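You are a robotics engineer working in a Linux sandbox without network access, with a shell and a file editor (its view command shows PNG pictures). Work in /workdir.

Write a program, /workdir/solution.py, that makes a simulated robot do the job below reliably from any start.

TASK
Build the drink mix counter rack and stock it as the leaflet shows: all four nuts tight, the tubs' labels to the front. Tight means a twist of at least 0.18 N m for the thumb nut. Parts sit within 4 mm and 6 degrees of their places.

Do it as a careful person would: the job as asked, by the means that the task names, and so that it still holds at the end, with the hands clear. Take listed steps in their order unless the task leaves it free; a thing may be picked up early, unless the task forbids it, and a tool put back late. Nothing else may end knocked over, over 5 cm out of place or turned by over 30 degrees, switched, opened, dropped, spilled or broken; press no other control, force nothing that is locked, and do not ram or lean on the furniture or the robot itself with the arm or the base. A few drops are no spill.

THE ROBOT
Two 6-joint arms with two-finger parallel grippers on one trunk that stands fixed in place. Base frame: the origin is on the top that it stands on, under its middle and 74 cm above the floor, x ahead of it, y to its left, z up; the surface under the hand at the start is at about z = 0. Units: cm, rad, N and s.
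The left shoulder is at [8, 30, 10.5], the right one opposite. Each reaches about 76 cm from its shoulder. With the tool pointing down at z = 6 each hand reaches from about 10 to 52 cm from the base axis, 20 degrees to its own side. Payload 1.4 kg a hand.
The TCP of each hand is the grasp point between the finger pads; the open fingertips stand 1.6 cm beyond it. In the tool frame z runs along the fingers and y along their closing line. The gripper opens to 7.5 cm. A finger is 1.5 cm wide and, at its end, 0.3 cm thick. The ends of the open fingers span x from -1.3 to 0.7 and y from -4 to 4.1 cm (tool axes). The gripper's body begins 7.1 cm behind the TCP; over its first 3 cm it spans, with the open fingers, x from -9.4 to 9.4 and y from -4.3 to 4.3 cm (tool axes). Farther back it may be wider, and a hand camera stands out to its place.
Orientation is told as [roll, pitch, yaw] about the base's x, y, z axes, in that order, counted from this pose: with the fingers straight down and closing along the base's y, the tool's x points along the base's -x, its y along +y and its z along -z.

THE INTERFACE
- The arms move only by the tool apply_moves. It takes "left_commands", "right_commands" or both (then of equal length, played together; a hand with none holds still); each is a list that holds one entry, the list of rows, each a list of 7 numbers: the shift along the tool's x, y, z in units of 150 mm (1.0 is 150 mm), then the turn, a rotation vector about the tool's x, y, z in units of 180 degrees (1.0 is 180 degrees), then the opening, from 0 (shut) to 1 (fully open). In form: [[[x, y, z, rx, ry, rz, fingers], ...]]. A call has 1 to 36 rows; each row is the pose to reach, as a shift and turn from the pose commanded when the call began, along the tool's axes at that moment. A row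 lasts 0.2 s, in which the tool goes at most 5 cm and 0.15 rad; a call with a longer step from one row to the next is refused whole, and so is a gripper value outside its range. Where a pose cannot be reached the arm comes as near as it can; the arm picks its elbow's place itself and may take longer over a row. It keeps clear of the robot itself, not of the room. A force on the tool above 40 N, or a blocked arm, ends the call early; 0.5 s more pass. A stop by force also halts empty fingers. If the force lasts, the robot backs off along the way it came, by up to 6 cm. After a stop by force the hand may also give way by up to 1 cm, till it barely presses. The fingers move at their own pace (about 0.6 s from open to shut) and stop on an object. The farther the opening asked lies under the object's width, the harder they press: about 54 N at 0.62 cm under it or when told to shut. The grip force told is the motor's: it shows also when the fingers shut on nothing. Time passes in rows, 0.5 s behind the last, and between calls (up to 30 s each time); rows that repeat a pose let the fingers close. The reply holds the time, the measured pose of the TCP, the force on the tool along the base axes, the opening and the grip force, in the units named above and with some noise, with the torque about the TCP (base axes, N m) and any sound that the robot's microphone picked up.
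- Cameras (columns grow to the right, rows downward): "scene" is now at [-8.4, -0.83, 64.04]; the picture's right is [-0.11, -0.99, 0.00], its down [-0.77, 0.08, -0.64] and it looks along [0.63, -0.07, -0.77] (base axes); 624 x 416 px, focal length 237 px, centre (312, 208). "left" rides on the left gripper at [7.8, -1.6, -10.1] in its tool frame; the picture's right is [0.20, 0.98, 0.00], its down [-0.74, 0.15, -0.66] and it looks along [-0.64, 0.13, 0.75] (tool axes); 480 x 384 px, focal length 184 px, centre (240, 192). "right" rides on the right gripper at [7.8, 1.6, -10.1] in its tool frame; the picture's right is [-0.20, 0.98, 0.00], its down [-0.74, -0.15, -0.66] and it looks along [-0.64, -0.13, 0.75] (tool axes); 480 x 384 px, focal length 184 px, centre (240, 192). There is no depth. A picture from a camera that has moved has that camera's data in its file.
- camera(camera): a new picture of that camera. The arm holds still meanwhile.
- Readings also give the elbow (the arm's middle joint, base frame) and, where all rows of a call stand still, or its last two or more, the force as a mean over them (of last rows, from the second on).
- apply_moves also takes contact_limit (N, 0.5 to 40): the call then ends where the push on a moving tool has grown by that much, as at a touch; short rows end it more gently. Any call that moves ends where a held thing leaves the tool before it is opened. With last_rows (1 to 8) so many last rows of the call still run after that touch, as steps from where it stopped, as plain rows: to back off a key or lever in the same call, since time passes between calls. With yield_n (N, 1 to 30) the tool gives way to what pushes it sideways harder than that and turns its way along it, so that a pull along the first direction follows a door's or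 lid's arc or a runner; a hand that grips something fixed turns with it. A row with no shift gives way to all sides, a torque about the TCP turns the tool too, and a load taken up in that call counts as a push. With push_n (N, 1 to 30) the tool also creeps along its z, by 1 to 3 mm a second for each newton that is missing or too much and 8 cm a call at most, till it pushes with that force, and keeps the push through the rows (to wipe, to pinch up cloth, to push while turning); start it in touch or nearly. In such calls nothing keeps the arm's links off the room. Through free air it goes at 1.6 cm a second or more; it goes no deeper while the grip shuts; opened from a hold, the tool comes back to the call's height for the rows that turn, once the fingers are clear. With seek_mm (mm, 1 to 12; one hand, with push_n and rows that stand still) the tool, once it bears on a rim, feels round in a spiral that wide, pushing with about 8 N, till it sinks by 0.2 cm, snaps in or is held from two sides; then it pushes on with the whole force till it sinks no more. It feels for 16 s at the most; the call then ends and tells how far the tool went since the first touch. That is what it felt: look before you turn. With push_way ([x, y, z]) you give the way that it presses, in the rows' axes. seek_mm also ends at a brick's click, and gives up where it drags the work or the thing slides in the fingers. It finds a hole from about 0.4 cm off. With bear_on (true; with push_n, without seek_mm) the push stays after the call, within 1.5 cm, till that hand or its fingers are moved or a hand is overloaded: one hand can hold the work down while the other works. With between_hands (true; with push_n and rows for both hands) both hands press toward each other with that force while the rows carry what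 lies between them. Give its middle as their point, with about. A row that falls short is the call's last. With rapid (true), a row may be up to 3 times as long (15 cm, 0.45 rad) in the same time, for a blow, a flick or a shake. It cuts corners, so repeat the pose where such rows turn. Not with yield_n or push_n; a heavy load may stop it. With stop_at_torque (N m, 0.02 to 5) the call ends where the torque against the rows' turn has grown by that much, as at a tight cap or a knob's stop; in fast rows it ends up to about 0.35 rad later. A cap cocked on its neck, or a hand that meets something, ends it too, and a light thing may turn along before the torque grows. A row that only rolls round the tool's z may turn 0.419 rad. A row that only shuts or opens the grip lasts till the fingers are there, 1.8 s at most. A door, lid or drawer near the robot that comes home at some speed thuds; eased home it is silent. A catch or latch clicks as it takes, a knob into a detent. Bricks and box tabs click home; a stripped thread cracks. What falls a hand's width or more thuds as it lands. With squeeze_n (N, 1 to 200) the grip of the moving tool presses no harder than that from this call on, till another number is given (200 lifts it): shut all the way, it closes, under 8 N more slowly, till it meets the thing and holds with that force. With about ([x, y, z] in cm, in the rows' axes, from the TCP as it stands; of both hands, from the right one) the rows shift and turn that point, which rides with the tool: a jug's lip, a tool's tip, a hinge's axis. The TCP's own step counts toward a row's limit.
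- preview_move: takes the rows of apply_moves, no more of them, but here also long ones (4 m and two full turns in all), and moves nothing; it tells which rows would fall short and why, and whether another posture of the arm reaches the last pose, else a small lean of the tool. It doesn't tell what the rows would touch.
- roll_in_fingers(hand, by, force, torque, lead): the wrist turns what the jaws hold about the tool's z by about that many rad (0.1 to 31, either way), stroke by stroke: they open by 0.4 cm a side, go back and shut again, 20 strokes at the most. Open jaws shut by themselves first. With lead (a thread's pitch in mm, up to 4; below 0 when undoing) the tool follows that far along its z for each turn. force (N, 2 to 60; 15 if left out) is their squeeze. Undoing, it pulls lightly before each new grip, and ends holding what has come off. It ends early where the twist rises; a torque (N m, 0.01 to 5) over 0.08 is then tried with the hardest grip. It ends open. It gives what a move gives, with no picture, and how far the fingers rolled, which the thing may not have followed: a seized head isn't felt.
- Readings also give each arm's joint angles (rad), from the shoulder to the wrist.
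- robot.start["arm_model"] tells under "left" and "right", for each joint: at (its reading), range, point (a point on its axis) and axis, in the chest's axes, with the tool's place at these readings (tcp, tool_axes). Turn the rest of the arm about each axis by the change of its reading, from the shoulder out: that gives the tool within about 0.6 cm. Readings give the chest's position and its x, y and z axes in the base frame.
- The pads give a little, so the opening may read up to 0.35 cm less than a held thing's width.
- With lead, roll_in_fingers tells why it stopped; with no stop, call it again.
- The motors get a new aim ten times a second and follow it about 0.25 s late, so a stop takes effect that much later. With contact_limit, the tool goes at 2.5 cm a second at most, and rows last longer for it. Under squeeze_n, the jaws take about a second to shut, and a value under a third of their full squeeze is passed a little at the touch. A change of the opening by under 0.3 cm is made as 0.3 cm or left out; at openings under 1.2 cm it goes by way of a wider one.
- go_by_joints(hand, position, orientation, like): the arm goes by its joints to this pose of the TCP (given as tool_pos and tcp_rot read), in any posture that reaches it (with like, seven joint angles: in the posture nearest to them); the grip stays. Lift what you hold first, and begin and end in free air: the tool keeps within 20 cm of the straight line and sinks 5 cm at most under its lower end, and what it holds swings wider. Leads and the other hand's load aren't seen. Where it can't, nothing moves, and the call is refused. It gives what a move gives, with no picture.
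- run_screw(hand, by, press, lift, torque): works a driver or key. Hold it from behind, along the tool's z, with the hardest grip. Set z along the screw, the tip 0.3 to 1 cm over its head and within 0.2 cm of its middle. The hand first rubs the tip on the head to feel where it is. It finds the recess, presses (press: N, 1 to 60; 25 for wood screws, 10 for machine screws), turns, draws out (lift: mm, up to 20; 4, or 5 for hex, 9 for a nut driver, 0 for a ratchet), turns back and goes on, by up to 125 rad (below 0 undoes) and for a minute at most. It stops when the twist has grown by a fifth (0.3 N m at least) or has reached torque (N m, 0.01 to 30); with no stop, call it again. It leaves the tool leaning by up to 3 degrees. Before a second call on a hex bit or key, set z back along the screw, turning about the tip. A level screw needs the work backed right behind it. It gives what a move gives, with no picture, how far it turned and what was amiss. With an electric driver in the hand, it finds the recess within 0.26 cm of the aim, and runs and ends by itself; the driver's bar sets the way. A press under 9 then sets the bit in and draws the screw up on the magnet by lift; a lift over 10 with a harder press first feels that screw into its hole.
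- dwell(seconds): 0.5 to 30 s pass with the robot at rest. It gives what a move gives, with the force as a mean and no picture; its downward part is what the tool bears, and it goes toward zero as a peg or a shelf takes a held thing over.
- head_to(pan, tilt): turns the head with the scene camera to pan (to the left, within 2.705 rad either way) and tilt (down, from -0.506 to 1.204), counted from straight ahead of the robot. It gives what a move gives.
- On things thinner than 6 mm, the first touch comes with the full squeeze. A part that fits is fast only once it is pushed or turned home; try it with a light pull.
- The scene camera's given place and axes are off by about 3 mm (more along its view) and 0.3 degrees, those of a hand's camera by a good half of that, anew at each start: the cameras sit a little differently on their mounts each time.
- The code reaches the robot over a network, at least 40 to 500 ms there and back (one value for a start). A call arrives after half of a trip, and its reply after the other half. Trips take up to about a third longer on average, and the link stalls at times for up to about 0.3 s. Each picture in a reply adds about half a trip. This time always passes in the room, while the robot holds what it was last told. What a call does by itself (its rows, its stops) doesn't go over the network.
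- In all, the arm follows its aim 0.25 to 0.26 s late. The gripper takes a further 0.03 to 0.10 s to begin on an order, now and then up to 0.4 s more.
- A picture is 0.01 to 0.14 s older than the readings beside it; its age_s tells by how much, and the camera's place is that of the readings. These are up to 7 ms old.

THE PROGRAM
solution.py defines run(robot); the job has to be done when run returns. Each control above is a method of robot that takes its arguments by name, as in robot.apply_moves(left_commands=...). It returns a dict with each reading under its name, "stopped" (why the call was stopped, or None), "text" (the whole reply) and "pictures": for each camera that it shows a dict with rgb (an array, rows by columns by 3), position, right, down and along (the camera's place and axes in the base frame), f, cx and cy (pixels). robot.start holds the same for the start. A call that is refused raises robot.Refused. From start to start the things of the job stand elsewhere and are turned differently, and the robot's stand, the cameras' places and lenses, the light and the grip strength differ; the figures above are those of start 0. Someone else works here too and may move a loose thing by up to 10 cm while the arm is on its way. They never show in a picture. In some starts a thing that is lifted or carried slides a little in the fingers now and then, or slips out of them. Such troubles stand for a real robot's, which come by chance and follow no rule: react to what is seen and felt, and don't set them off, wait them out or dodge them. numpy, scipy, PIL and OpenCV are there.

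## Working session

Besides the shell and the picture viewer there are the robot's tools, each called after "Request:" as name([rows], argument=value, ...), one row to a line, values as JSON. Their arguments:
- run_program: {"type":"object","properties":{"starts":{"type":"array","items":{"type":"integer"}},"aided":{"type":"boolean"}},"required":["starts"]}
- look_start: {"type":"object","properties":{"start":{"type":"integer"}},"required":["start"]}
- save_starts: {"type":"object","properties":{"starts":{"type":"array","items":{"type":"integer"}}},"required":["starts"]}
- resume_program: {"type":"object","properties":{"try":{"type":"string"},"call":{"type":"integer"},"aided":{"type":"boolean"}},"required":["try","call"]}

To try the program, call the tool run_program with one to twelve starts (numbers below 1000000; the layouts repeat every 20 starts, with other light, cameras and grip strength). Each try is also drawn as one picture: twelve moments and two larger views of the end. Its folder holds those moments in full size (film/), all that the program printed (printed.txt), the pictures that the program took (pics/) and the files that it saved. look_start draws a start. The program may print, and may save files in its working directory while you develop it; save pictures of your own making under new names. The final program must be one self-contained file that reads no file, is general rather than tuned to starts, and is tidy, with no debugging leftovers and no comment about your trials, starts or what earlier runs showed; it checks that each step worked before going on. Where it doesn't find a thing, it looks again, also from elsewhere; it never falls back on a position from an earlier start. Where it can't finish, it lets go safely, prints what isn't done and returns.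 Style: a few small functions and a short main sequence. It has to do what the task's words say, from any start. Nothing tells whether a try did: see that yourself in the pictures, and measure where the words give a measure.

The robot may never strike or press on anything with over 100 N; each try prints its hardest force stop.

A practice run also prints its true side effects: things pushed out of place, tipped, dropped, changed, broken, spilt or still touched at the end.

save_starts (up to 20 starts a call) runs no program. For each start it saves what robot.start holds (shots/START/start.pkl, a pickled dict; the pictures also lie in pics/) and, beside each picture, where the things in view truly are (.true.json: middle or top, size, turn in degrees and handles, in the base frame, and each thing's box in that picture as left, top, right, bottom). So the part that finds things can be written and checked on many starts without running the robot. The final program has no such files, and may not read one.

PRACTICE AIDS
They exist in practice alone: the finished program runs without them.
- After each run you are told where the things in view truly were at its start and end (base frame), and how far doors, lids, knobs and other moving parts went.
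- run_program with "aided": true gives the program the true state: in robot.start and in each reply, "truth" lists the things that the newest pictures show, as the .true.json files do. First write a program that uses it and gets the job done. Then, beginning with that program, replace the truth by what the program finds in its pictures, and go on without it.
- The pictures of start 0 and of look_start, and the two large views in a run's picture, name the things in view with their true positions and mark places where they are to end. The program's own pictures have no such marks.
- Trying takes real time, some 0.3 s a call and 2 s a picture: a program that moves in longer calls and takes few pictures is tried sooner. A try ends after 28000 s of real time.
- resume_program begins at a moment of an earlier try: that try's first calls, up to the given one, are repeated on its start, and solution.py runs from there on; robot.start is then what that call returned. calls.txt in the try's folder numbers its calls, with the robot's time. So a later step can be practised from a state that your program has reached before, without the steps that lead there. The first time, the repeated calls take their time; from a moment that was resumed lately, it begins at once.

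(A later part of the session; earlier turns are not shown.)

```bash
cd /workdir && cat src/c_arm.py && grep -n "turning_room" -A22 src/h_build.py | head -120
```

```text
# ---------------------------------------------------------------- the arms

JOINTS = [0, 1, 3, 4, 5, 6]
FRICTION = np.array([0.2, 0.45, 0.35, 0.25, 0.3, 0.25]) * DEG
FULL_GAP, TIP, LIMBS = 7.5, 1.6, 14
OUT_OF_REACH = "out of reach"
FINGER_HULL = np.array([(x, y, TIP + 0.05) for x in (-0.6, 0.6) for y in (0, 0.3)]
                       + [(x, y, z) for x, z in ((0.8, -6), (0.8, -7), (-8, -6), (-8, -7)) for y in (0, 2.2)])
BODY_HULL = np.array([(x, y, z) for x in (-10.3, 0.9) for y in (-5.8, 5.8) for z in (-6.3, -10)] + [(2, 0, -12.5)])
# A finger is a blade that widens toward the tool's -x. Rows of balls: z, their centres' ends in x, count, radius.
FINGER_BALLS = np.array([(x, 0.7 * r - 0.05, z, r) for z, ends, count, r in (
    (1.27, (-0.3, 0.3), 2, 0.33), (0.45, (-1, 0.3), 3, 0.42), (-0.6, (-1.8, 0.2), 3, 0.55), (-1.8, (-2.7, 0), 3, 0.7),
    (-3.3, (-4, -0.2), 3, 0.95), (-5.1, (-6.2, -0.5), 4, 1.2), (-6.6, (-9.2, -0.6), 5, 1.3))
    for x in np.linspace(*ends, count)])
BODY_BALLS = np.array([(x, y, -8.6, 1.7) for x in (-8.6, -6, -3.4, -0.8) for y in (-2.7, 0, 2.7)]
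                      + [(-4.4, 0, z, 3.1) for z in (-11, -14, -17)] + [(-8.7, 0, -10.8, 1.8)]
                      + [(x, 0, -11.7, 1.3) for x in (0, 2, 4, 6)])
ELBOW = [4, 5, 6]
OUTLINE = np.r_[2:LIMBS + len(BODY_BALLS) + 1, [-k - n for k in (1, 1 + len(FINGER_BALLS)) for n in (0, 4, 10, 16, 21)]]
TRUNK = Shape([[(4.5, 7.5), (y - 9.6, y + 9.6), (0, 4.2)] for y in (-30, 30)],
              rounds=[(-0.2, 0, 3.7, 0, 3.7), (0, 0, 2.2, 0, 65)], spacing=20)


def ball_gaps(some, others):
    """For each row, the least distance between two sets of balls."""
    a, b = np.float32(some[..., :3]), np.float32(others[..., :3]).transpose(0, 2, 1)
    squares = (a * a).sum(2, keepdims=True) + (b * b).sum(1, keepdims=True) - 2 * a @ b
    return ((np.sqrt(abs(squares)) - np.float32(others[:, None, :, 3])).min(2) - some[..., 3]).min(1)


def arm_gaps(some, others):
    """For each row, how much nearer to each other two arms with these outlines may come."""
    return np.minimum(*map(ball_gaps, some, others)) - 1.5


class Arm:
    """An arm's kinematics, its calibration and its moves.

    The calibration is: the twists of its foot and of its camera's mount, and for each joint an offset, sag by
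    gravity's torque, play taken up by gravity, play taken up by the last motion, and a passing remainder.
    """
    FOOT, MOUNT, TERMS, PASSING = slice(0, 6), slice(6, 12), slice(12, 42), slice(36, 42)
    REMAINDER = np.array([0.06, 0.04, 0.04, 0.08, 0.08, 0.1]) * DEG

    def __init__(self, robot, belief, side):
        self.robot, self.belief, self.side, self.sign = robot, belief, side, 1 if side == "left" else -1
        start = robot.start
        model, chest = start["arm_model"][side], pose(np.array(start["chest axes"]).T, start["chest position"])
        self.home, self.limits = np.array(model["at"])[JOINTS], np.array(model["range"])[JOINTS]
        self.pivots = carry(chest, model["point"])[JOINTS]
        self.axes = np.array(model["axis"])[JOINTS] @ chest[:3, :3].T
        self.axes /= norm(self.axes, axis=1)[:, None]
        self.screws = np.zeros((6, 4, 4))
        for screw, axis, pivot in zip(self.screws, self.axes, self.pivots):
            screw[:3, :3], screw[:3, 3] = cross_matrix(axis), np.cross(pivot, axis)
        self.tool = chest @ pose(Rotation.from_matrix(np.array(model["tool_axes"]).T).as_matrix(), model["tcp"])
        self.lens = Lens(start["pictures"][side])
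        self.mount = inv(self.read_pose(start)) @ given_pose(start["pictures"][side])
        self.mean = np.zeros(42)
        self.slots = belief.join(self, np.r_[
            spread((1.2, 0.8, 0.5), (0.6, 0.8, 0.3)), spread(0.18, 0.2), np.array([1, 1, 1.2, 2.5, 2, 4]) * DEG,
            np.array([0, 0.1, 0.15, 0.8, 1, 0]) * DEG, np.array([0, 0, 0, 0.15, 0.15, 0]) * DEG,
            np.array([0.1, 0.02, 0.02, 0.03, 0.04, 0.06]) * DEG, self.REMAINDER])
        self.q, self.lead, self.drift, self.friction = self.home, np.zeros(6), np.zeros(6), FRICTION
        self.opening, self.held = FULL_GAP, None
        self.read(start)

    # kinematics

    def links(self, Q):
        """For each row of joint angles, how each link has moved from home."""
        angle = (np.atleast_2d(Q) - self.home)[..., None, None]
        moves = np.eye(4) + np.sin(angle) * self.screws + (1 - np.cos(angle)) * (self.screws @ self.screws)
        for k in range(1, 6):
            moves[:, k] = moves[:, k - 1] @ moves[:, k]
        return moves

    def nominal(self, Q):
        return self.links(Q)[:, 5] @ self.tool

    def joint_lines(self, moves):
        turned = moves[..., :3, :3]
        return ((turned @ self.pivots[..., None])[..., 0] + moves[..., :3, 3], (turned @ self.axes[..., None])[..., 0])

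    def error_terms(self, Q, drift=0.0):
        """What the joints' five kinds of error are proportional to."""
        moves = self.links(Q)
        points, axes = self.joint_lines(moves)
        masses = np.stack([(points[:, 1] + points[:, 2]) / 2, (points[:, 2] + points[:, 3]) / 2, points[:, 3],
                           points[:, 4], (moves[:, 5] @ self.tool @ [0, 0, -10, 1])[:, :3]], 1)
        borne = np.triu(np.ones((6, 5)), -1) * [1.3, 1.0, 0.4, 0.4, 0.7]
        levers = borne @ masses - borne.sum(1)[:, None] * points
        torque = (np.cross(levers, [0, 0, -0.098]) * axes).sum(2)
        ones = np.ones_like(torque)
        return np.stack([ones, torque, np.tanh(torque / 0.1), ones * drift, ones], 1)

    def joint_errors(self, Q, drift=0.0):
        return (self.error_terms(Q, drift) * self.mean[self.TERMS].reshape(5, 6)).sum(1)

    def foot(self):
        at = shift(*self.pivots[0])
        return at @ from_twist(self.mean[self.FOOT]) @ inv(at)

    def true_links(self, Q, drift=0.0):
        return self.foot() @ self.links(Q + self.joint_errors(Q, drift))

    def poses(self, Q, drift=0.0):
        return self.true_links(np.atleast_2d(Q), drift)[:, 5] @ self.tool

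    def pose(self):
        return self.poses(self.q, self.drift)[0]

    def jacobian(self):
        J = np.zeros((6, 42))
        points, axes = self.joint_lines(self.true_links(self.q, self.drift))
        by_joint = np.r_[np.cross(points[0], axes[0]).T, axes[0].T]
        J[:, self.FOOT] = adjoint(self.foot() @ shift(*self.pivots[0]))
        J[:, self.TERMS] = np.tile(by_joint, 5) * self.error_terms(self.q, self.drift).ravel()
        whole = np.zeros((6, len(self.belief.cov)))
        whole[:, self.slots] = J
        return whole

    def true_mount(self):
        return self.mount @ from_twist(self.mean[self.MOUNT])

    def camera_pose(self):
        return self.pose() @ self.true_mount()

    def camera_jacobian(self):
        J = self.jacobian()
        J[:, self.slots[self.MOUNT]] = adjoint(self.camera_pose())
        return J

    def nudge(self, change):
        self.mean = self.mean + change

    def solve_nominal(self, targets, seed=None):
        """Joint angles for the nominal arm, and whether they reach the targets."""
        if seed is None:
            wrist = targets[:, :2, 3] - 17 * targets[:, :2, 2] - self.pivots[0, :2]
            bearing = np.arctan2(wrist[:, 1], wrist[:, 0])
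            Q = np.tile([0, 0.3, 1.5, 1.0, np.pi / 2, 0], (len(targets), 1))
            Q[:, 0] = bearing * self.axes[0, 2]
            Q[:, 5] = wrap(np.arctan2(-targets[:, 0, 1], targets[:, 1, 1]) - bearing) * self.sign
        else:
            Q = np.tile(seed, (len(targets), 1))
        for _ in range(18):
            moves = self.links(Q)
            T, (points, axes) = moves[:, 5] @ self.tool, self.joint_lines(moves)
            miss = np.c_[targets[:, :3, 3] - T[:, :3, 3],
                         15 * Rotation.from_matrix(targets[:, :3, :3] @ T[:, :3, :3].transpose(0, 2, 1)).as_rotvec()]
            if abs(miss).max() < 1e-4:
                break
            J = np.concatenate([np.cross(axes, T[:, None, :3, 3] - points), 15 * axes], 2)
            step = np.linalg.solve(J @ J.transpose(0, 2, 1) + 0.05 * np.eye(6), J @ miss[..., None])[..., 0]
            Q = Q + step / np.maximum(1, abs(step).max(1, keepdims=True) / 0.5)
        return wrap(Q), abs(miss).max(1) < 0.02

    def solve(self, targets, seed=None):
        """Motor angles for true tool poses, and each one's room to the joints' ends (below 0: out of reach)."""
        Q, reached = self.solve_nominal(inv(self.foot()) @ np.reshape(targets, (-1, 4, 4)), seed)
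        Q = Q - self.joint_errors(Q - self.joint_errors(Q))
        return Q, np.where(reached, self.room(Q), -1)

    def room(self, Q):
        """How far the joints are from their ends, and from postures that are stretched or lean back too far."""
        Q = np.atleast_2d(Q)
        low, high = self.limits.T + [[0, 0, 0.5, 0, 0.42, 0], [0, 0, 0, 0, -0.42, 0]]
        wrist = self.joint_lines(self.links(Q * [0, 1, 1, 1, 1, 1]))[0][:, 3, 0] - self.pivots[0, 0]
        return np.minimum(np.minimum(Q - low, high - Q).min(1), wrist / 20)

    def bearing(self, place):
        return np.arctan2(place[1] - self.pivots[0, 1], place[0] - self.pivots[0, 0])

    def lifted(self, T, up, tip):
        """The tool pose raised by `up` and tipped away from the shoulder, which gives the wrist more room."""
        bearing = turn(z=self.bearing(T[:3, 3]))
        return shift(*T[:3, 3] + [0, 0, up]) @ bearing @ turn(y=-tip) @ inv(bearing) @ pose(T[:3, :3])

    def raised(self, q):
        """Some motor angles that lift the hand from these."""
        T = self.poses(q)[0]
        Q, room = self.solve([self.lifted(T, up, tip * up) for up in (3, 6, 10, 15) for tip in (0, 0.02, 0.045)], q)
        return Q[room > 0]

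    def parked(self):
        return self.ahead(self.sign * 97 * DEG, 42, 29, 55 * DEG)

    def is_parked(self):
        return self.miss(self.parked()) < 8

    def ahead(self, bearing, reach, height, pitch):
        """A pose in the arm's own plane."""
        place = self.pivots[0, :2] + reach * np.array([np.cos(bearing), np.sin(bearing)])
        return pointing((*place, height), bearing, pitch)

    def balls(self, Q, gap):
        """Balls (x, y, z, radius) that stand for the arm, for each row of angles. The fingers' come last."""
        moves = self.true_links(np.atleast_2d(Q))
        points, axes = self.joint_lines(moves)
        shoulder, elbow, wrist, motor = points[:, 1], points[:, 2], points[:, 3], points[:, 4]
        forearm = elbow + moves[:, 2, :3, :3] @ self.forearm_offset()
        limbs = [(shoulder + t * (elbow - shoulder), 4.2) for t in (0, 0.25, 0.5, 0.75)] + [(elbow, 5.5)]
        limbs += [(forearm + t * (wrist - forearm), 4.0) for t in (0, 0.2, 0.4, 0.6, 0.8, 1)]
        out = axes[:, 4] * self.sign
        limbs += [(motor + 0.5 * out, 3.3), (motor + 2.8 * out, 3.8), ((motor + wrist) / 2 + 1.7 * out, 2.7)]
        fingers = FINGER_BALLS + [0, gap / 2, 0, 0]
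        hand = np.r_[BODY_BALLS, [(*carry(self.mount, (0, 0, -1.2)), 1.9)], fingers, fingers * [1, -1, 1, 1]]
        T = moves[:, 5] @ self.tool
        centres = np.concatenate([np.stack([p for p, _ in limbs], 1),
                                  hand[:, :3] @ T[:, :3, :3].transpose(0, 2, 1) + T[:, None, :3, 3]], 1)
        radii = np.r_[[r for _, r in limbs], hand[:, 3]]
        return np.concatenate([centres, np.broadcast_to(radii[:, None], (len(T), len(radii), 1))], 2)

    def as_read(self, Q, balls):
        """Where the robot, going by its readings, takes these balls to be."""
        return balls + (self.nominal(Q) - self.poses(Q))[:, None, :, 3]

    def own_gaps(self, Q, balls):
        """For each row, about how far the balls are from where the robot refuses to go."""
        as_read = self.as_read(Q, balls[:, 5:])
        gaps = TRUNK.distance(as_read[..., :3].reshape(-1, 3)).reshape(len(balls), -1) - as_read[..., 3]
        return np.minimum(gaps.min(1) - 1.6, ball_gaps(balls[:, LIMBS:], balls[:, :5]) - 0.8)

    def outlines(self, Q, balls):
        """What the other arm has to keep clear of: some of the balls, and the same as the robot has them."""
        as_read = self.as_read(Q, balls)
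        as_read[..., 3] += np.where(np.isin(np.arange(balls.shape[1]), ELBOW), 1.4, -0.4)
        return balls[:, OUTLINE], as_read[:, OUTLINE]

    def is_let(self, T, gap):
        """Whether the robot lets the tool come to this pose, and a little farther. Near its body, it is asked."""
        Q = self.solve([T @ shift(z=-8), T @ shift(z=0.6)])[0]
        if self.own_gaps(Q, self.balls(Q, gap))[1] > 1.5:
            return True
        rows = [[*row[:6], gap / FULL_GAP] for row in self.rows([*np.linspace(self.q, Q[0], 10), Q[1]])]
        text = self.robot.preview_move(**{self.side + "_commands": [rows]})["text"]
        return not ("robot's body" in text and "no clear posture" in text)

    def forearm_offset(self):
        """The forearm begins 6 cm beside the elbow's axis."""
        along = self.pivots[3] - self.pivots[2]
        return carry(turn(*self.axes[2] * -76 * DEG), 6 * along / norm(along))

    def hulls(self, gap):
        """The gripper as its own camera sees it."""
        finger = FINGER_HULL + [0, gap / 2, 0]
        return [carry(inv(self.true_mount()), hull) for hull in (finger, finger * [1, -1, 1], BODY_HULL)]

    def view(self, picture):
        self.note_pose(given_pose(picture) @ inv(self.mount), self.q)
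        return View(picture, self, self.hulls(self.gap))

    # readings

    def read_pose(self, reply):
        axes = Rotation.from_euler("xyz", reply[self.side + "_tcp_rot"]).as_matrix()
        return pose(axes, reply[self.side + "_tool_pos"]) @ DOWN

    def read(self, reply):
        self.reply, self.gap = reply, reply[self.side + "_finger_gap"]
        self.note_pose(self.read_pose(reply), np.array(reply[self.side + "_joint angles"])[JOINTS])

    def note_pose(self, T, seed):
        q = self.solve_nominal(T[None], seed)[0][0]
        went, self.q = q - self.q, q
        self.lead = self.lead - went
        self.drift = np.clip(self.drift + went / (0.1 * DEG), -1, 1)
        keep = np.exp(-0.02 - abs(went).max() / 0.1)
        self.mean = np.r_[self.mean[:36], self.mean[self.PASSING] * keep]
        self.belief.loosen(self.slots[self.PASSING], self.REMAINDER * np.sqrt(1 - keep ** 2), keep)

    # moves

    def rows(self, aims):
        origin = inv(self.nominal(self.q + self.lead)[0])
        return [[*map(float, to_twist(origin @ T) / ([15] * 3 + [np.pi] * 3)), self.opening / FULL_GAP]
                for T in self.nominal(aims)]

    def send(self, aims, **options):
        return move({self: aims}, **options)

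    def follow(self, path, free=True, **options):
        """Goes through the motor angles of the path, a row each, leading each joint by its friction."""
        aims, start, last, lead = [], self.q, self.q, self.lead
        for q in path:
            going = abs(q - last) > 0.025 * DEG
            lead = np.where(going, np.sign(q - last) * self.friction, lead)
            last = np.where(going, q, last)
            aims.append(last + lead)
        for rows in np.array_split(np.array(aims), (len(aims) + 29) // 30):
            stopped = self.send(rows, **options)
            if stopped:
                return stopped
        if free and not self.is_held_up():
            behind = np.clip(np.sign(lead) * (last - self.q), -0.5 * DEG, 0.5 * DEG) * (abs(last - start) > DEG)
            self.lead, self.friction = lead, np.clip(self.friction + 0.08 * behind, 0.1 * DEG, 1.0 * DEG)
        return None

    def is_held_up(self):
        return abs(self.lead).max() > 2 * DEG and norm(self.reply[self.side + "_ft_force"]) > 14

    def travel(self, corners, speed):
        """Goes along straight lines in joint space at `speed` cm a row, gently stopping at each corner."""
        path = []
        for start, end in zip([self.q, *corners], corners):
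            T = self.nominal(np.linspace(start, end, 30))
            turns = (Rotation.from_matrix(T[:-1, :3, :3]).inv() * Rotation.from_matrix(T[1:, :3, :3])).magnitude()
            effort = np.r_[0, np.cumsum(np.maximum(norm(np.diff(T[:, :3, 3], axis=0), axis=1) / speed, turns / 0.115))]
            count = int(effort[-1]) + 3
            pace = np.minimum(1, np.minimum(np.arange(1, count + 1), np.arange(count, 0, -1)) / 2.5)
            parts = np.interp(np.cumsum(pace) / pace.sum() * effort[-1], effort, np.linspace(0, 1, 30))
            path += [*(start + np.outer(parts, end - start)), end]
        return self.follow(path)

    def along(self, poses):
        """Motor angles for a chain of true poses that begins near the present one."""
        Q, room = self.solve(np.r_[[self.pose()], poses], None if len(poses) > 12 else self.q)
        if room[-1] < -0.03:
            raise Trouble(f"the {self.side} hand cannot reach that far")
        return Q[1:] + (self.q - Q[0])

    def line(self, target, step=1.0, turn_step=0.1):
        """Motor angles along the straight way to a true pose."""
        here = self.pose()
        way = to_twist(inv(here) @ target)
        count = int(max(norm(way[:3]) / step, norm(way[3:]) / turn_step)) + 1
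        return self.along([between(here, target, k / count) for k in range(1, count + 1)])

    def slide(self, target, step=1.0, **options):
        stopped = self.follow(self.line(target, step), **options)
        if stopped:
            raise Trouble(f"the {self.side} hand was stopped: {stopped}")

    def advance(self, target):
        """Goes slowly toward a pose that may be blocked. The soft joints keep the push gentle."""
        self.slide(target, 0.4, free=False)

    def miss(self, target, lever=8.0):
        way = to_twist(inv(self.pose()) @ target)
        return np.hypot(norm(way[:3]), lever * norm(way[3:]))

    def settle(self, target, within=0.06, lever=8.0):
        """Corrects the pose till it is that near to the target, or three times."""
        for _ in range(3):
            if self.miss(target, lever) > within:
                self.slide(target)
                if self.is_held_up():
                    return

    def grip(self, gap, force=200):
        self.opening = min(gap, FULL_GAP)
        self.send([self.q + self.lead], squeeze_n=force)


def move(aims, **options):
    """One call in which each arm gets a row for each of its sets of angles. Returns why it was stopped, or None."""
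    jump = max(abs(rows[0] - arm.q - arm.lead).max() for arm, rows in aims.items())
    aims = {arm: np.r_[np.linspace(arm.q + arm.lead, rows[0], int(jump / 0.03) + 2)[1:-1][:36 - len(rows)], rows]
            if jump > 0.05 else np.array(rows) for arm, rows in aims.items()}
    robot, short = next(iter(aims)).robot, False
    reply = robot.apply_moves(**{arm.side + "_commands": [arm.rows(rows)] for arm, rows in aims.items()}, **options)
    for arm, rows in aims.items():
        arm.lead = rows[-1] - arm.q
        arm.read(reply)
        if reply["stopped"] or "push_n" in options or OUT_OF_REACH in reply["text"]:
            short |= abs(arm.lead).max() > 3 * DEG
            arm.lead = np.zeros(6)
    return reply["stopped"] or (OUT_OF_REACH if short and OUT_OF_REACH in reply["text"] else None)
```

```bash
cd /workdir && cat src/h_build.py && cat tools/ld.py
```

```text
# ---------------------------------------------------------------- fitting the parts

def offset(thing, goal):
    """How the part lies against the goal, as a twist in the goal's axes."""
    return to_twist(inv(goal) @ thing.pose())


def about(point, motion):
    return shift(*point) @ motion @ shift(*-np.array(point))


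def watch(world, arm, points, facing):
    """Brings the other hand's camera to where it sees these points of the work."""
    go_and_see(world, world.other(arm), points, 19, 3, facing)


def follow_load(world, arm, thing):
    """Makes sure that the held part shows, if need be to the other hand."""
    if not check_load(world, arm, thing):
        go_and_see(world, world.other(arm), top_of(thing), 20, 3)
        if not check_load(world, arm, thing):
            raise Trouble(f"the {thing} does not show in the fingers")


def enter(world, arm, thing, way, corner, depth, enough=0.3):
    """Lowers the held part till that corner of it is deep enough in its fit; way(height) gives its pose with the
    corner that high above the rim. Where it lands on the rim, it is lifted and aimed anew."""
    def tool(height):
        return way(height) @ inv(thing.mean)

    def miss():
        return carry(thing.pose(), corner) - carry(way(0), corner)

    for _ in range(8):
        arm.slide(tool(0.6))
        follow_load(world, arm, thing)
        arm.settle(tool(0.35), 0.1)
        log("   hover", miss(), offset(thing, way(0)) / spread(1, 1))
        arm.advance(tool(-depth))
        follow_load(world, arm, thing)
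        log("   down ", miss(), offset(thing, way(0)) / spread(1, 1))
        if miss()[2] < -enough:
            return
        arm.advance(way(0.5) @ inv(way(0)) @ arm.pose())
    raise Trouble(f"the {thing} does not go in")


def leave(world, arm, thing, seat, play):
    """Lets go of a part of the rack, and looks whether it stays in its seat."""
    base, other = world.the("base"), world.other(arm)
    let_go(world, arm, thing, base, play)
    spin = turn(z=offset(thing, seat)[5] * thing.shape.round)
    thing.seat, thing.clues = inv(base.pose()) @ seat, 0.15 * thing.clues
    thing.put(base, thing.seat @ spin, play * 2)
    seen = any([shows(world, eye, thing) for eye in ([arm] if other.is_parked() else [other, arm])])
    log("   end  ", offset(thing, seat) / spread(1, 1), seen, label_doubt(thing))
    if not seen or not sits(world, thing) or thing.kind == "tub" and label_doubt(thing) > 4:
        inspect(world, thing)
        log("   end  ", offset(thing, seat) / spread(1, 1), seen, label_doubt(thing))
    thing.placed = sits(world, thing)
    if not thing.placed:
        raise Trouble(f"the {thing} does not sit right")


def sits(world, thing, slack=1.0):
    miss = offset(thing, world.the("base").pose() @ thing.seat) / slack
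    aside, above = {"nut": (0.5, 0.7), "tub": (0.27, 0.3)}.get(thing.kind, (0.5, 0.3))
    return norm(miss[:2]) < aside and abs(miss[2]) < above and norm(miss[3:5 if thing.kind == "nut" else 6]) < 4 * DEG


def inspect(world, thing):
    """Looks at a part of the rack from the front, to make sure that it is there."""
    for arm in sorted(world.arms, key=lambda arm: norm(arm.pivots[0, :2] - thing.place()[:2])):
        go_and_see(world, world.work_with(arm), top_of(thing), 18, 3, [0, 0, 0.6] - world.the("base").pose()[:3, 1])
        if shows(world, arm, thing):
            return
    thing.missing, thing.placed = True, False
    raise Trouble(f"the {thing} is not at its place")


IN_CHANNEL = spread((0.08, 0.1, 0.03), (0.15, 0.6, 0.4))


def fit_frame(world, side):
    base, depth, corner = world.the("base"), CHANNEL_TOP - PLATE, (0, 8.5, 0)

    def goal(y=0.0, z=0.0, tilt=0.0):
        return base.pose() @ channel(side) @ shift(0, y, z) @ about(corner, turn(x=-tilt * DEG))

    _, frame, arm, _, _ = pick(world, world.loose("frame")[:1], [(goal(-0.8, 0.5, 4.5), 0)])
    carry_over(world, arm, frame, lambda: goal(-0.8, depth, 4.5), 0)
    watch(world, arm, carry(goal(), grid([0], (-8, -4, 0, 4, 8), (2, 5))), -side * base.pose()[:3, 0])
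    enter(world, arm, frame, lambda height: goal(-0.8, depth + height, 4.5), corner, 1.0)
    for y, z, tilt in ((0.6, 0.7, 4.5), (0.5, 0.2, 0), (0, -0.6, 0)):
        arm.advance(goal(y, z, tilt) @ inv(frame.mean))
        check_load(world, arm, frame)
        log("   step ", offset(frame, goal()) / spread(1, 1))
    leave(world, arm, frame, goal(), IN_CHANNEL)


def frame_at(world, side):
    """The frame that stands on this side of the base."""
    return max((t for t in world.all("frame") if t.placed), key=lambda t: side * t.mean[0, 3])


def stud(world, side, level):
    """The pose of a stud's foot."""
    return frame_at(world, side).pose() @ shift(0, *STEPS[level])


def across(left, right):
    """The level pose half way between two places, with its x toward the second."""
    return planar(*(left + right)[:2] / 2, np.arctan2(*(right - left)[1::-1]), (left + right)[2] / 2)


def slanting(side, first, second, inward=0.0):
    """A pose across the rack, raised by `first` over the frame on that side and by `second` over the other."""
    return shift(-side * inward, 0, (first + second) / 2) @ turn(y=side * (second - first) / (2 * SPAN))


def take_across(world, kind, home):
    """Takes a part that goes across the rack either way round. Returns the arm, the part, the rack's side on which
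    the hand's camera will be, and the part's turn."""
    goals = [(home @ turn(z=angle), 0) for angle in (0, np.pi)]
    plan = pick(world, world.loose(kind), goals)
    flip = inv(home) @ plan.goal
    return plan.arm, plan.thing, np.sign((flip @ plan.grasp)[0, 0]), flip


ON_STUDS = spread((0.08, 0.08, 0.03), (0.3, 0.15, 0.4))


def fit_shelf(world, level):
    def home():
        return across(*[stud(world, side, level)[:3, 3] for side in (-1, 1)])

    arm, shelf, side, flip = take_across(world, "shelf", home())

    def goal(first, second):
        return home() @ slanting(side, first, second) @ flip

    carry_over(world, arm, shelf, lambda: goal(STUD, STUD + 1.2), 0)
    far_end = grid(-side * np.array([4, 8, 10.7, 12.5]), (-2.8, 0, 2.8), [STUD + 1])
    watch(world, arm, carry(home(), far_end), -home()[:3, 1])
    holes = carry(flip, [(side * SPAN, 0, 0), (-side * SPAN, 0, 0)])
    for frame in world.all("frame"):
        frame.play = spread((0.08, 0.1, 0.03), (0.15, 1.5, 0.4))
    enter(world, arm, shelf, lambda height: goal(STUD + height, STUD + height + 1.2), holes[0], 0.8)
    enter(world, arm, shelf, lambda height: goal(STUD - 0.9, STUD + height), holes[1], 0.9)
    arm.advance(goal(-0.4, -0.4) @ inv(shelf.mean))
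    check_load(world, arm, shelf)
    log("   in   ", offset(shelf, goal(0, 0)) / spread(1, 1))
    leave(world, arm, shelf, goal(0, 0), ON_STUDS)


IN_SLOTS = spread((0.12, 0.06, 0.04), (0.8, 0.15, 0.2))


def fit_sign(world):
    def home():
        return across(*[carry(frame_at(world, side).pose(), (0, SLOT_Y, SLOT_BOTTOM - NOTCH)) for side in (-1, 1)])

    depth = POST_TOP - SLOT_BOTTOM
    arm, sign, side, flip = take_across(world, "sign", home() @ shift(z=depth))

    def goal(first, second, inward=0.0):
        return home() @ about((0, 0, NOTCH), slanting(side, first, second, inward)) @ flip

    carry_over(world, arm, sign, lambda: goal(depth, depth + 2.6, 0.6), 0)
    far_end = grid(-side * np.array([4, 8, 10.7, 12.5]), [0], (3, 5, 8))
    watch(world, arm, carry(home(), far_end), -home()[:3, 1] - side * home()[:3, 0])
    ears = carry(flip, [(side * SPAN, 0, NOTCH), (-side * SPAN, 0, NOTCH)])
    enter(world, arm, sign, lambda height: goal(depth + height, depth + height + 2.6, 0.6), ears[0], 0.9)
    arm.advance(goal(1.6, depth + 1.7, -0.35) @ inv(sign.mean))
    enter(world, arm, sign, lambda height: goal(1.6, depth + height, -0.35), ears[1], 1.0)
    for outward in (0.6, 0.9, 1.2):
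        for waypoint in ((1.6, 1.7, 0.5), (0.1, 1.7, 0.5), (0, 1.7, -outward), (-0.4, -0.5, -outward)):
            arm.advance(goal(*waypoint) @ inv(sign.mean))
            check_load(world, arm, sign)
            log("   step ", offset(sign, goal(*waypoint)) / spread(1, 1))
        if offset(sign, goal(0, 0))[2] < 0.35:
            break
    leave(world, arm, sign, goal(0, 0), IN_SLOTS)
import sys,pickle,time,glob
exec(open('/workdir/tools/sol.py').read())
World.__init__=globals().get('_World_init',World.__init__)
def load(path):
    Arm.is_let = lambda *a: True
    class R: start={};Refused=Exception
    return restore(R,path)
import json
from PIL import Image
def pic(path):
    j=json.load(open(path+'.json')); j['rgb']=np.array(Image.open(path+'.png').convert('RGB')); return j
def hand_view(w,path):
    p=pic(path); arm=w.left if 'left' in path else w.right
    arm.q=arm.solve_nominal((given_pose(p)@inv(arm.mount))[None])[0][0]; o=w.other(arm); o.q=o.solve(o.parked())[0][0]; arm.gap=1
    return arm.view(p)
```

```bash
cd /workdir && cat src/g_steps.py && cat tools/dry.py | head -120
```

```text
# ---------------------------------------------------------------- the steps

def swing_aside(world):
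    """Takes the arms out of the head's view, high over whatever stands on the table."""
    for arm in world.arms:
        if not arm.is_parked():
            arm.slide(arm.ahead(arm.bearing(arm.pose()[:3, 3]), 24, 22, 32 * DEG), 3)
            arm.travel(arm.solve([arm.ahead(arm.sign * 80 * DEG, 24, 24, 36 * DEG), arm.parked()])[0], 3.8)


def look_around(world):
    """Finds the parts, and calibrates both arms by them."""
    for arm in world.arms:
        world.park(arm)
    missing, base = survey(world, [t for t in world.things if t.missing]), world.the("base")
    if base.lost or world.the("holder").lost:
        raise Trouble("the base or the frames are not to be found")
    colours = Colours(world, world.view(world.head))
    if colours.front_shows(base) < 0:
        base.put(None, base.pose() @ turn(z=np.pi), ON_TABLE)
    find_bounds(world, colours)
    for arm in world.arms:
        calibrate(world, arm)
    if missing and sweep(world, missing):
        raise Trouble("not all parts are to be found")
    for thing in sorted(world.things, key=lambda t: t.place()[1])[::-1]:
        if not thing.parent and not thing.confirmed:
            look_at(world, thing)
    world.surveyed = True


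def stud_top(side, level):
    """In the base's frame."""
    y, z = STEPS[level]
    return np.array([side * SPAN, CHANNEL_Y + y, PLATE + z + STUD])


BASE_LEVERS = np.array([1, 1, 14])


def base_gaps(world, ways, without):
    """How near the base comes to anything at these (x, y, yaw)."""
    points = SHAPES["base"].middles[SHAPES["base"].middles[:, 2] < 1.2][::2]
    balls = np.array([carry(planar(*way), points) for way in ways])
    return world.gaps(np.pad(balls, ((0, 0), (0, 0), (0, 1))), without)


def turning_room(world, sites, side, level):
    """For each site of the rack, through how many degrees a hand could turn the nut on that stud."""
    yaws = np.arange(-170, -5, 10) if level == "lower" else np.arange(-155, -20, 10)
    tools = np.array([touching(stud_top(side, level), -0.9 * (level == "upper"), yaw, 0) for yaw in yaws])
    counts = []
    for arm in world.arms:
        Q, room = arm.solve(sites[:, None] @ tools)
        good = room > 0.04
        if good.any():
            good[good] = world.clearance(arm, Q[good], 3.4, world.things, bare=True, cap=1.0) > 0.35
        counts.append(good.reshape(len(sites), -1).sum(1))
    return 10 * np.max(counts, axis=0)


RACK_FILLING = Shape([[(-12.5, 12.5), (y - 2.8, y + 2.8), (PLATE, PLATE + z + 2)] for y, z in STEPS.values()]
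                     + [[(-12.5, 12.5), (SLOT_Y, SLOT_Y + 0.5), (SLOT_BOTTOM, SLOT_BOTTOM + SIGN_HEIGHT)]], spacing=20)


@contextlib.contextmanager
def as_if_built(world, site):
    """Lets the planning take it that the built rack has this pose."""
    parts = world.all("base") + world.all("frame")
    before = [(part.parent, part.mean) for part in parts]
    for part, local in zip(parts, [np.eye(4), *map(channel, (-1, 1))]):
        part.parent, part.mean = None, site @ local
    world.fixtures["rack"] = RACK_FILLING, site
    try:
        yield
    finally:
        del world.fixtures["rack"]
        for part, known in zip(parts, before):
            part.parent, part.mean = known


def choose_site(world):
    """Where the rack faces the robot, stands free, and has each stud, channel and slot within a hand's reach."""
    def leaves_sign_handy(k):
        with as_if_built(world, poses[k]):
            goals = [(poses[k] @ planar(0, SLOT_Y, angle, POST_TOP + 1.5), 0) for angle in (0, np.pi)]
            return best_plan(world, world.the("sign"), goals).cost < 3

    sites = grid(np.arange(15, 27, 1.0), np.arange(-9, 10, 1.5), np.array([-100, -90, -80]) * DEG)
    fixed = base_gaps(world, sites, [t for t in world.things if t.kind in ("base", "nut", "shelf")])
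    sites, fixed = sites[fixed > 1], fixed[fixed > 1]
    if not len(sites):
        raise Trouble("there is no room to build the rack")
    poses = planar_each(*sites.T)
    turning = np.min([turning_room(world, shift(x=worse) @ poses, side, level)
                      for side in (-1, 1) for level, worse in zip(STEPS, (-0.8, 0.3))], axis=0)
    holds = [touching((side * SPAN, 0, 13), 1.4, 90, pitch) for side in (-1, 1) for pitch in (30, 40)]
    reach = world.left.solve(poses[:, None] @ holds)[1].reshape(-1, 2, 2).max(2).min(1) / DEG
    spared = sum(base_gaps(world, sites, [t for t in world.things if t is not shelf]) > 3
                 for shelf in world.all("shelf"))
    merit = (np.minimum(turning / 8, 7.5) - 10 * (turning < 40) + np.minimum(reach, 6) - 10 * (reach < 1.5)
             + np.minimum(fixed, 3) + 2.5 * spared - 0.1 * abs(sites[:, 0] - 21) - 6 * abs(sites[:, 2] + np.pi / 2))
    best = np.argsort(-merit)[:(merit > merit.max() - 8).sum()]
    k = next(filter(leaves_sign_handy, best), best[0])
    log("   plan site", sites[k] / [1, 1, DEG], turning[k], reach[k].round(), fixed[k].round(1), list(best).index(k), leaves_sign_handy(k))
    return sites[k]


def base_way(world, base, site, detour=False):
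    """Poses along a free way for sliding the base, with a random detour if asked. Nuts, and if need be shelves and
    tubs, are to be cleared off it."""
    start = np.r_[base.place()[:2], site[2] + wrap(yaw_of(base.pose()) - site[2])]
    nodes = between_rows(start, site, RANDOM.random(1000)) + RANDOM.normal(size=(1000, 3)) * [4, 5, 0.25]
    for kinds in (["nut"], ["nut", "shelf"], ["nut", "shelf", "tub"]):
        gaps = functools.partial(base_gaps, world, without=[t for t in world.things if t.kind in kinds or t is base])
        if gaps([site])[0] > 0.8:
            stops = [start, *nodes[gaps(nodes) > 1.5][:int(detour)], site]
            legs = [WayFinder(a, b, BASE_LEVERS, gaps, 1.8).find(lambda: nodes) for a, b in itertools.pairwise(stops)]
            if all(leg is not None for leg in legs):
                return np.array([planar(*way) for leg in legs for a, b in itertools.pairwise(leg)
                                 for way in np.linspace(a, b, int(norm((b - a) * BASE_LEVERS)) + 2)[1:]])
    raise Trouble("there is no free way for the base")


def clear_way(world, base, way):
    """Sets aside what lies in the base's way, and what the rack would shut in. Nuts go to the arm that needs them."""
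    swept = np.concatenate([carry(T, base.shape.points) for T in [*way[::2], way[-1]]])
    around = carry(way[-1], grid(range(-15, 16), range(-30, 13), [0]))
    kept_free = {"shelf": swept, "tub": swept, "nut": np.r_[swept, around]}

    def in_way(thing):
        distances = KDTree(kept_free[thing.kind][:, :2]).query(carry(thing.pose(), thing.shape.points)[:, :2])[0]
        return distances.min() < (1.4 if thing.kind == "nut" else 0.8)

    def handy(thing, poses):
        with as_if_built(world, way[-1]):
            return taking_costs(world, thing, poses) < {"nut": 1.5, "shelf": 2.2, "tub": 9}[thing.kind]

    for thing in sorted((t for t in world.things if t.kind in kept_free), key=lambda t: t.place()[1]):
        if in_way(thing) or not handy(thing, [thing.pose()])[0]:
            ready = sum(nearer_arm(world, t.place()) is world.right and not in_way(t) for t in world.all("nut"))
            for user in world.arms[::-1] if thing.kind != "nut" or ready < 2 else world.arms:
                spots = free_spots(world, thing, [user], kept_free[thing.kind])
                good = list(itertools.compress(spots, handy(thing, [pose for pose, _ in spots]))) if spots else []
                plan = best_plan(world, thing, good or spots * int(in_way(thing)))
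                if plan.cost < np.inf:
                    break
            if plan.cost < np.inf or in_way(thing):
                move_on_table(world, plan)


def sliding_grasps(world, arm, base, way):
    """For each grasp of a channel: its merit, the grasp, which of the way's poses it reaches, and the arm's outlines,
    first over the base and then along the way. After troubles the merits vary."""
    gap, (holds, costs) = GRIPS["base"].most + RELEASE, unzip(grasps("base"))
    costs = costs + efforts(world, arm, base, [base.pose()], holds)[0] + RANDOM.exponential(world.troubles, len(costs))
    for grasp, cost in zip(holds, costs):
        if cost < np.inf:
            Q, room = arm.solve(np.r_[[base.pose()], way] @ grasp)
            good = (room[1:] > 0.12) & (abs(np.diff(Q, axis=0)).max(1) < 0.4)
            good &= world.clearance(arm, Q[1:], gap, [base], bare=True) > 0.8
            Q[0] = arm.solve(base.pose() @ grasp @ shift(z=-4 * (arm is world.right)))[0][0]
            yield -cost, grasp, good, arm.outlines(Q, arm.balls(Q, gap))


def plan_drag(world, base, way):
    """A grasp for each hand, one on either channel, and how many of the way's poses they reach together."""
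    best = (-np.inf, 0, None)
    for left, right in itertools.product(*[list(sliding_grasps(world, arm, base, way)) for arm in world.arms]):
        (x, y), good = left[1][:2, 3] + right[1][:2, 3], left[2] & right[2]
        merit = left[0] + right[0] - abs(y) / 6
        if abs(x) < 1 and merit + np.argmin(np.r_[good, False]) > best[0]:
            apart = arm_gaps(left[3], right[3]) > 1.6
            count = np.argmin(np.r_[good & apart[1:] & apart[0], False])
            best = max(best, (merit + count, count, (left[1], right[1])), key=lambda option: option[0])
    return best[1:]


def pulling(tool, lag):
    """The command under which the soft arm keeps this tool pose while its tip is held back by that much."""
    at = shift(*tool[:3, 3])
    return shift(*lag) @ shift(z=0.2 * norm(lag)) @ at @ turn(*np.cross(lag, [0, 0, 1]) / 26) @ inv(at) @ tool


def drag(world, base, way):
    """Slides the heavy base with both hands, as far along the way as one grip allows."""
    count, holds = plan_drag(world, base, way)
    if count < min(3, len(way)):
        raise Trouble("the hands cannot slide the base on")
    world.park(world.right)
    for arm, grasp in zip(world.arms, holds):
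        close_in(world, arm, base, grasp)
    holds, lags = inv(base.pose()) @ [arm.pose() for arm in world.arms], np.zeros((2, 3))
    for k, goal in enumerate([*way[1:count:2], *[way[count - 1]] * 4]):
        aims = {arm: arm.solve(pulling(goal @ hold, lag), arm.q)[0] for arm, hold, lag in zip(world.arms, holds, lags)}
        stopped = move(aims)
        places = np.array([arm.pose()[:3, 3] for arm in world.arms])
        misses = ((goal @ holds)[:, :3, 3] - places) * [1, 1, 0]
        held = all(holds_it(arm, base) for arm in world.arms)
        if stopped or not held or abs(misses).max() > 6 or 2 * k >= count and abs(misses).max() < 0.3:
            break
        across = (places[0] - places[1]) / norm(places[0] - places[1])
        lags += misses
        lags -= np.outer([0.5, -0.5], across) * ((lags[0] - lags[1]) @ across)
        lags /= max(1, norm(lags, axis=1).max() / 7)
    now, then = places[0] - places[1], holds[0, :3, 3] - holds[1, :3, 3]
    reached = planar(*places.mean(0)[:2], np.arctan2(now[1], now[0]) - np.arctan2(then[1], then[0]))
    move({arm: [arm.q] for arm in world.arms})
    base.put(None, reached @ shift(*-holds[:, :2, 3].mean(0)), ON_TABLE * 1.5)
    for arm in world.arms:
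        arm.grip(GRIPS["base"].most + RELEASE)
    for arm in world.arms:
        back_off(world, arm)
    if not shows(world, world.right, base):
        find_again(world, base)


def set_base(world):
    """Slides the base to where the rack can be built."""
    def rest_of(way):
        count = plan_drag(world, base, way)[0]
        return norm(to_twist(inv(way[-1]) @ way[count - 1])[[0, 1, 5]] * BASE_LEVERS) if count > 2 else np.inf

    base = world.the("base")
    site = choose_site(world)
    for _ in range(10):
        if norm(base.place()[:2] - site[:2]) < 0.8 and abs(wrap(yaw_of(base.pose()) - site[2])) < 4 * DEG:
            base.placed = True
            return
        way = base_way(world, base, site)
        clear_way(world, base, way)
        if plan_drag(world, base, way)[0] < min(10, len(way)):
            way = min([way, *[base_way(world, base, site, True) for _ in range(12)]], key=rest_of)
            clear_way(world, base, way)
        drag(world, base, way)
    raise Trouble("the base does not get to its place")
"""Dry run: perfect perception and execution, to test planning on a saved start."""
import sys,pickle,time,glob,json,os
exec(open('/workdir/tools/sol.py').read())
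N=int(sys.argv[1]); VERB=len(sys.argv)>2
start=pickle.load(open(f'/workdir/shots/{N}/start.pkl','rb'))
truth=json.load(open(glob.glob(f'/workdir/shots/{N}/pics/*scene*.true.json')[0]))
truth=truth if isinstance(truth,list) else truth.get('things',truth)
class Refused(Exception): pass
class R: pass
R.start=start; R.Refused=Refused
T0=time.time(); ROWS=[0]; EV=[]
def log(*a):
    s=' '.join(map(str,a))
    if VERB: print(f'{time.time()-T0:.0f}',s)
    if s.startswith(('TROUBLE','drag','move_on_table')) or 'plan' in s: EV.append(s)
World.__init__=_World_init; w=World(R); w.view=lambda a:None; w.study=lambda *a:{}
SEED=int(os.environ.get('SEED',0)); rng=np.random.default_rng(N+100+1000*SEED); RANDOM=np.random.default_rng(SEED)
for a in w.arms:
    a.mean[:3]=np.array([1.4,.35*a.sign,-.3])+rng.normal(size=3)*.3; a.mean[3:6]=rng.normal(size=3)*.5*DEG
    a.mean[12:18]=np.array([0,0,0,2,0,0])*DEG+rng.normal(size=6)*np.array([.6,.6,.6,1.5,1.5,4])*DEG
expect_parts(w); parts=[t for t in w.things if t.missing]; w.surveyed=True
for k,fl,T,e in truth_list(truth):
    t=next((t for t in parts if t.kind==k and t.flavour==fl and t.missing),None)
    if t: t.mean=planar(*T[:2,3],yaw_of(T)); t.missing=False; t.confirmed=True
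h=w.all('holder')[0]
sg=[T for k,fl,T,e in truth_list(truth) if k=='sign'][0]
fr=min([T for k,fl,T,e in truth_list(truth) if k=='frame'],key=lambda T:norm(T[:3,3]-sg[:3,3]))
h.mean=planar(*fr[:2,3],yaw_of(fr)); h.missing=False
if carry(inv(h.mean),sg[:3,3])[0]>0: print('holder flipped?')
if any(t.missing for t in parts): print('missing',[str(t) for t in parts if t.missing])
for t in parts:
    if t.missing: t.missing=False; t.mean=planar(22+rng.random()*8,30+rng.random()*6,0)
find_bounds(w,Colours(w,w.head.view(start['pictures']['scene'])))
def move(aims,**o):
    for a,rows in aims.items(): a.q=np.array(rows[-1])-0; a.lead=np.zeros(6); ROWS[0]+=len(rows)+3
def follow(self,path,free=True,**o):
    self.q=np.array(path[-1]); ROWS[0]+=len(path)+3
Arm.follow=follow
def is_let(self,T,gap):
    Q=self.solve([T@shift(z=.6)])[0]; g=self.own_gaps(Q,self.balls(Q,gap))[0]
    if g<1.5: log('   asked',round(g,2))
    return g>0.5
Arm.is_let=is_let
def grip(self,gap,force=200):
    self.opening=min(gap,FULL_GAP); self.gap=self.opening; ROWS[0]+=5
    if gap==0:
        t=min(w.things,key=lambda t:t.shape.distance(carry(inv(t.pose()),[self.pose()[:3,3]+self.pose()[:3,2]]))[0]); self.gap=GRIPS[t.kind].least
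Arm.grip=grip
holds_it=lambda a,t:True
search=lambda *a,**k:True
shows=lambda w,a,t:True
label_doubt=lambda t:0
def search_near(w,place,things,*a):
    for t in things: t.missing=False
    return []
def drag(w,base,way):
    count,holds=plan_drag(w,base,way); log('drag',count,'of',len(way))
    if count<min(3,len(way)): raise Trouble('the hands cannot slide the base on')
    w.park(w.right)
    for arm,g in zip(w.arms,holds): close_in(w,arm,base,g)
    base.put(None,way[count-1]@planar(*rng.normal(size=3)*[.3,.3,.02]),ON_TABLE)
    for arm,g in zip(w.arms,holds):
        arm.q=arm.solve(base.pose()@g)[0][0]; arm.grip(2.84)
    for arm in w.arms: back_off(w,arm)
def fit_nut(w,side,level):
    nut=w.at('nut',stud(w,side,level)) or set_nut(w,side,level)
    foot=stud(w,side,level)[:3,3]
    arm,pitch,low,high=plan_strokes(w,nut,foot)
    w.work_with(arm).grip(LOOSE_GAP); reach(w,arm,*[nut_tool(foot,pitch,high,t) for t in (3,2.3)])
    arm.advance(nut_tool(foot,pitch,high)); nut.mean=nut.mean@shift(z=-.55); back_off(w,arm)
for a in w.arms: a.q=a.solve(a.parked())[0][0]
out=[]
try:
    for step,*args in [(set_base,),(fit_frame,1),(fit_frame,-1),(fit_shelf,'lower'),(fit_shelf,'upper'),*[(fit_nut,s,l) for l in STEPS for s in (1,-1)],(fit_sign,),*[(stock,l,p) for l in STOCK for p in (0,1,-1)],(check_rack,),(withdraw,)]:
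        EV.clear(); r=_attempt(w,step,*args)
        if r: raise Trouble(r)
        out.append(step.__name__.replace('fit_','')[:2]+''.join('D' if e.startswith('drag') else 'm' if e.startswith('move_on') else '!' if e.startswith('TROUBLE') else '' for e in EV)+''.join(':'+'/'.join(e.split()[-2:]) for e in EV if 'plan turn' in e))
        out[-1]+=''.join(e[e.index(']')+1:] for e in EV if 'plan site' in e)
        for e in dict.fromkeys(EV):
            if e.startswith('TROUBLE'): print('  ',N,args,e)
    for arm in w.arms: w.park(arm)
except Trouble as e:
    for x in dict.fromkeys(EV):
        if x.startswith('TROUBLE'): print('  ',x)
    print('  FAIL',N,step.__name__,args,e); os.makedirs('/tmp/dry',exist_ok=True); os.chdir('/tmp/dry'); R.start=start; del w.view,w.study; checkpoint(w,f'dry{N}')
b=w.all('base')[0]
print(N,f'cpu {time.time()-T0:.0f} rows {ROWS[0]*.2:.0f}s',b.place()[:2].round(),round(yaw_of(b.pose())/DEG),' '.join(out))
```

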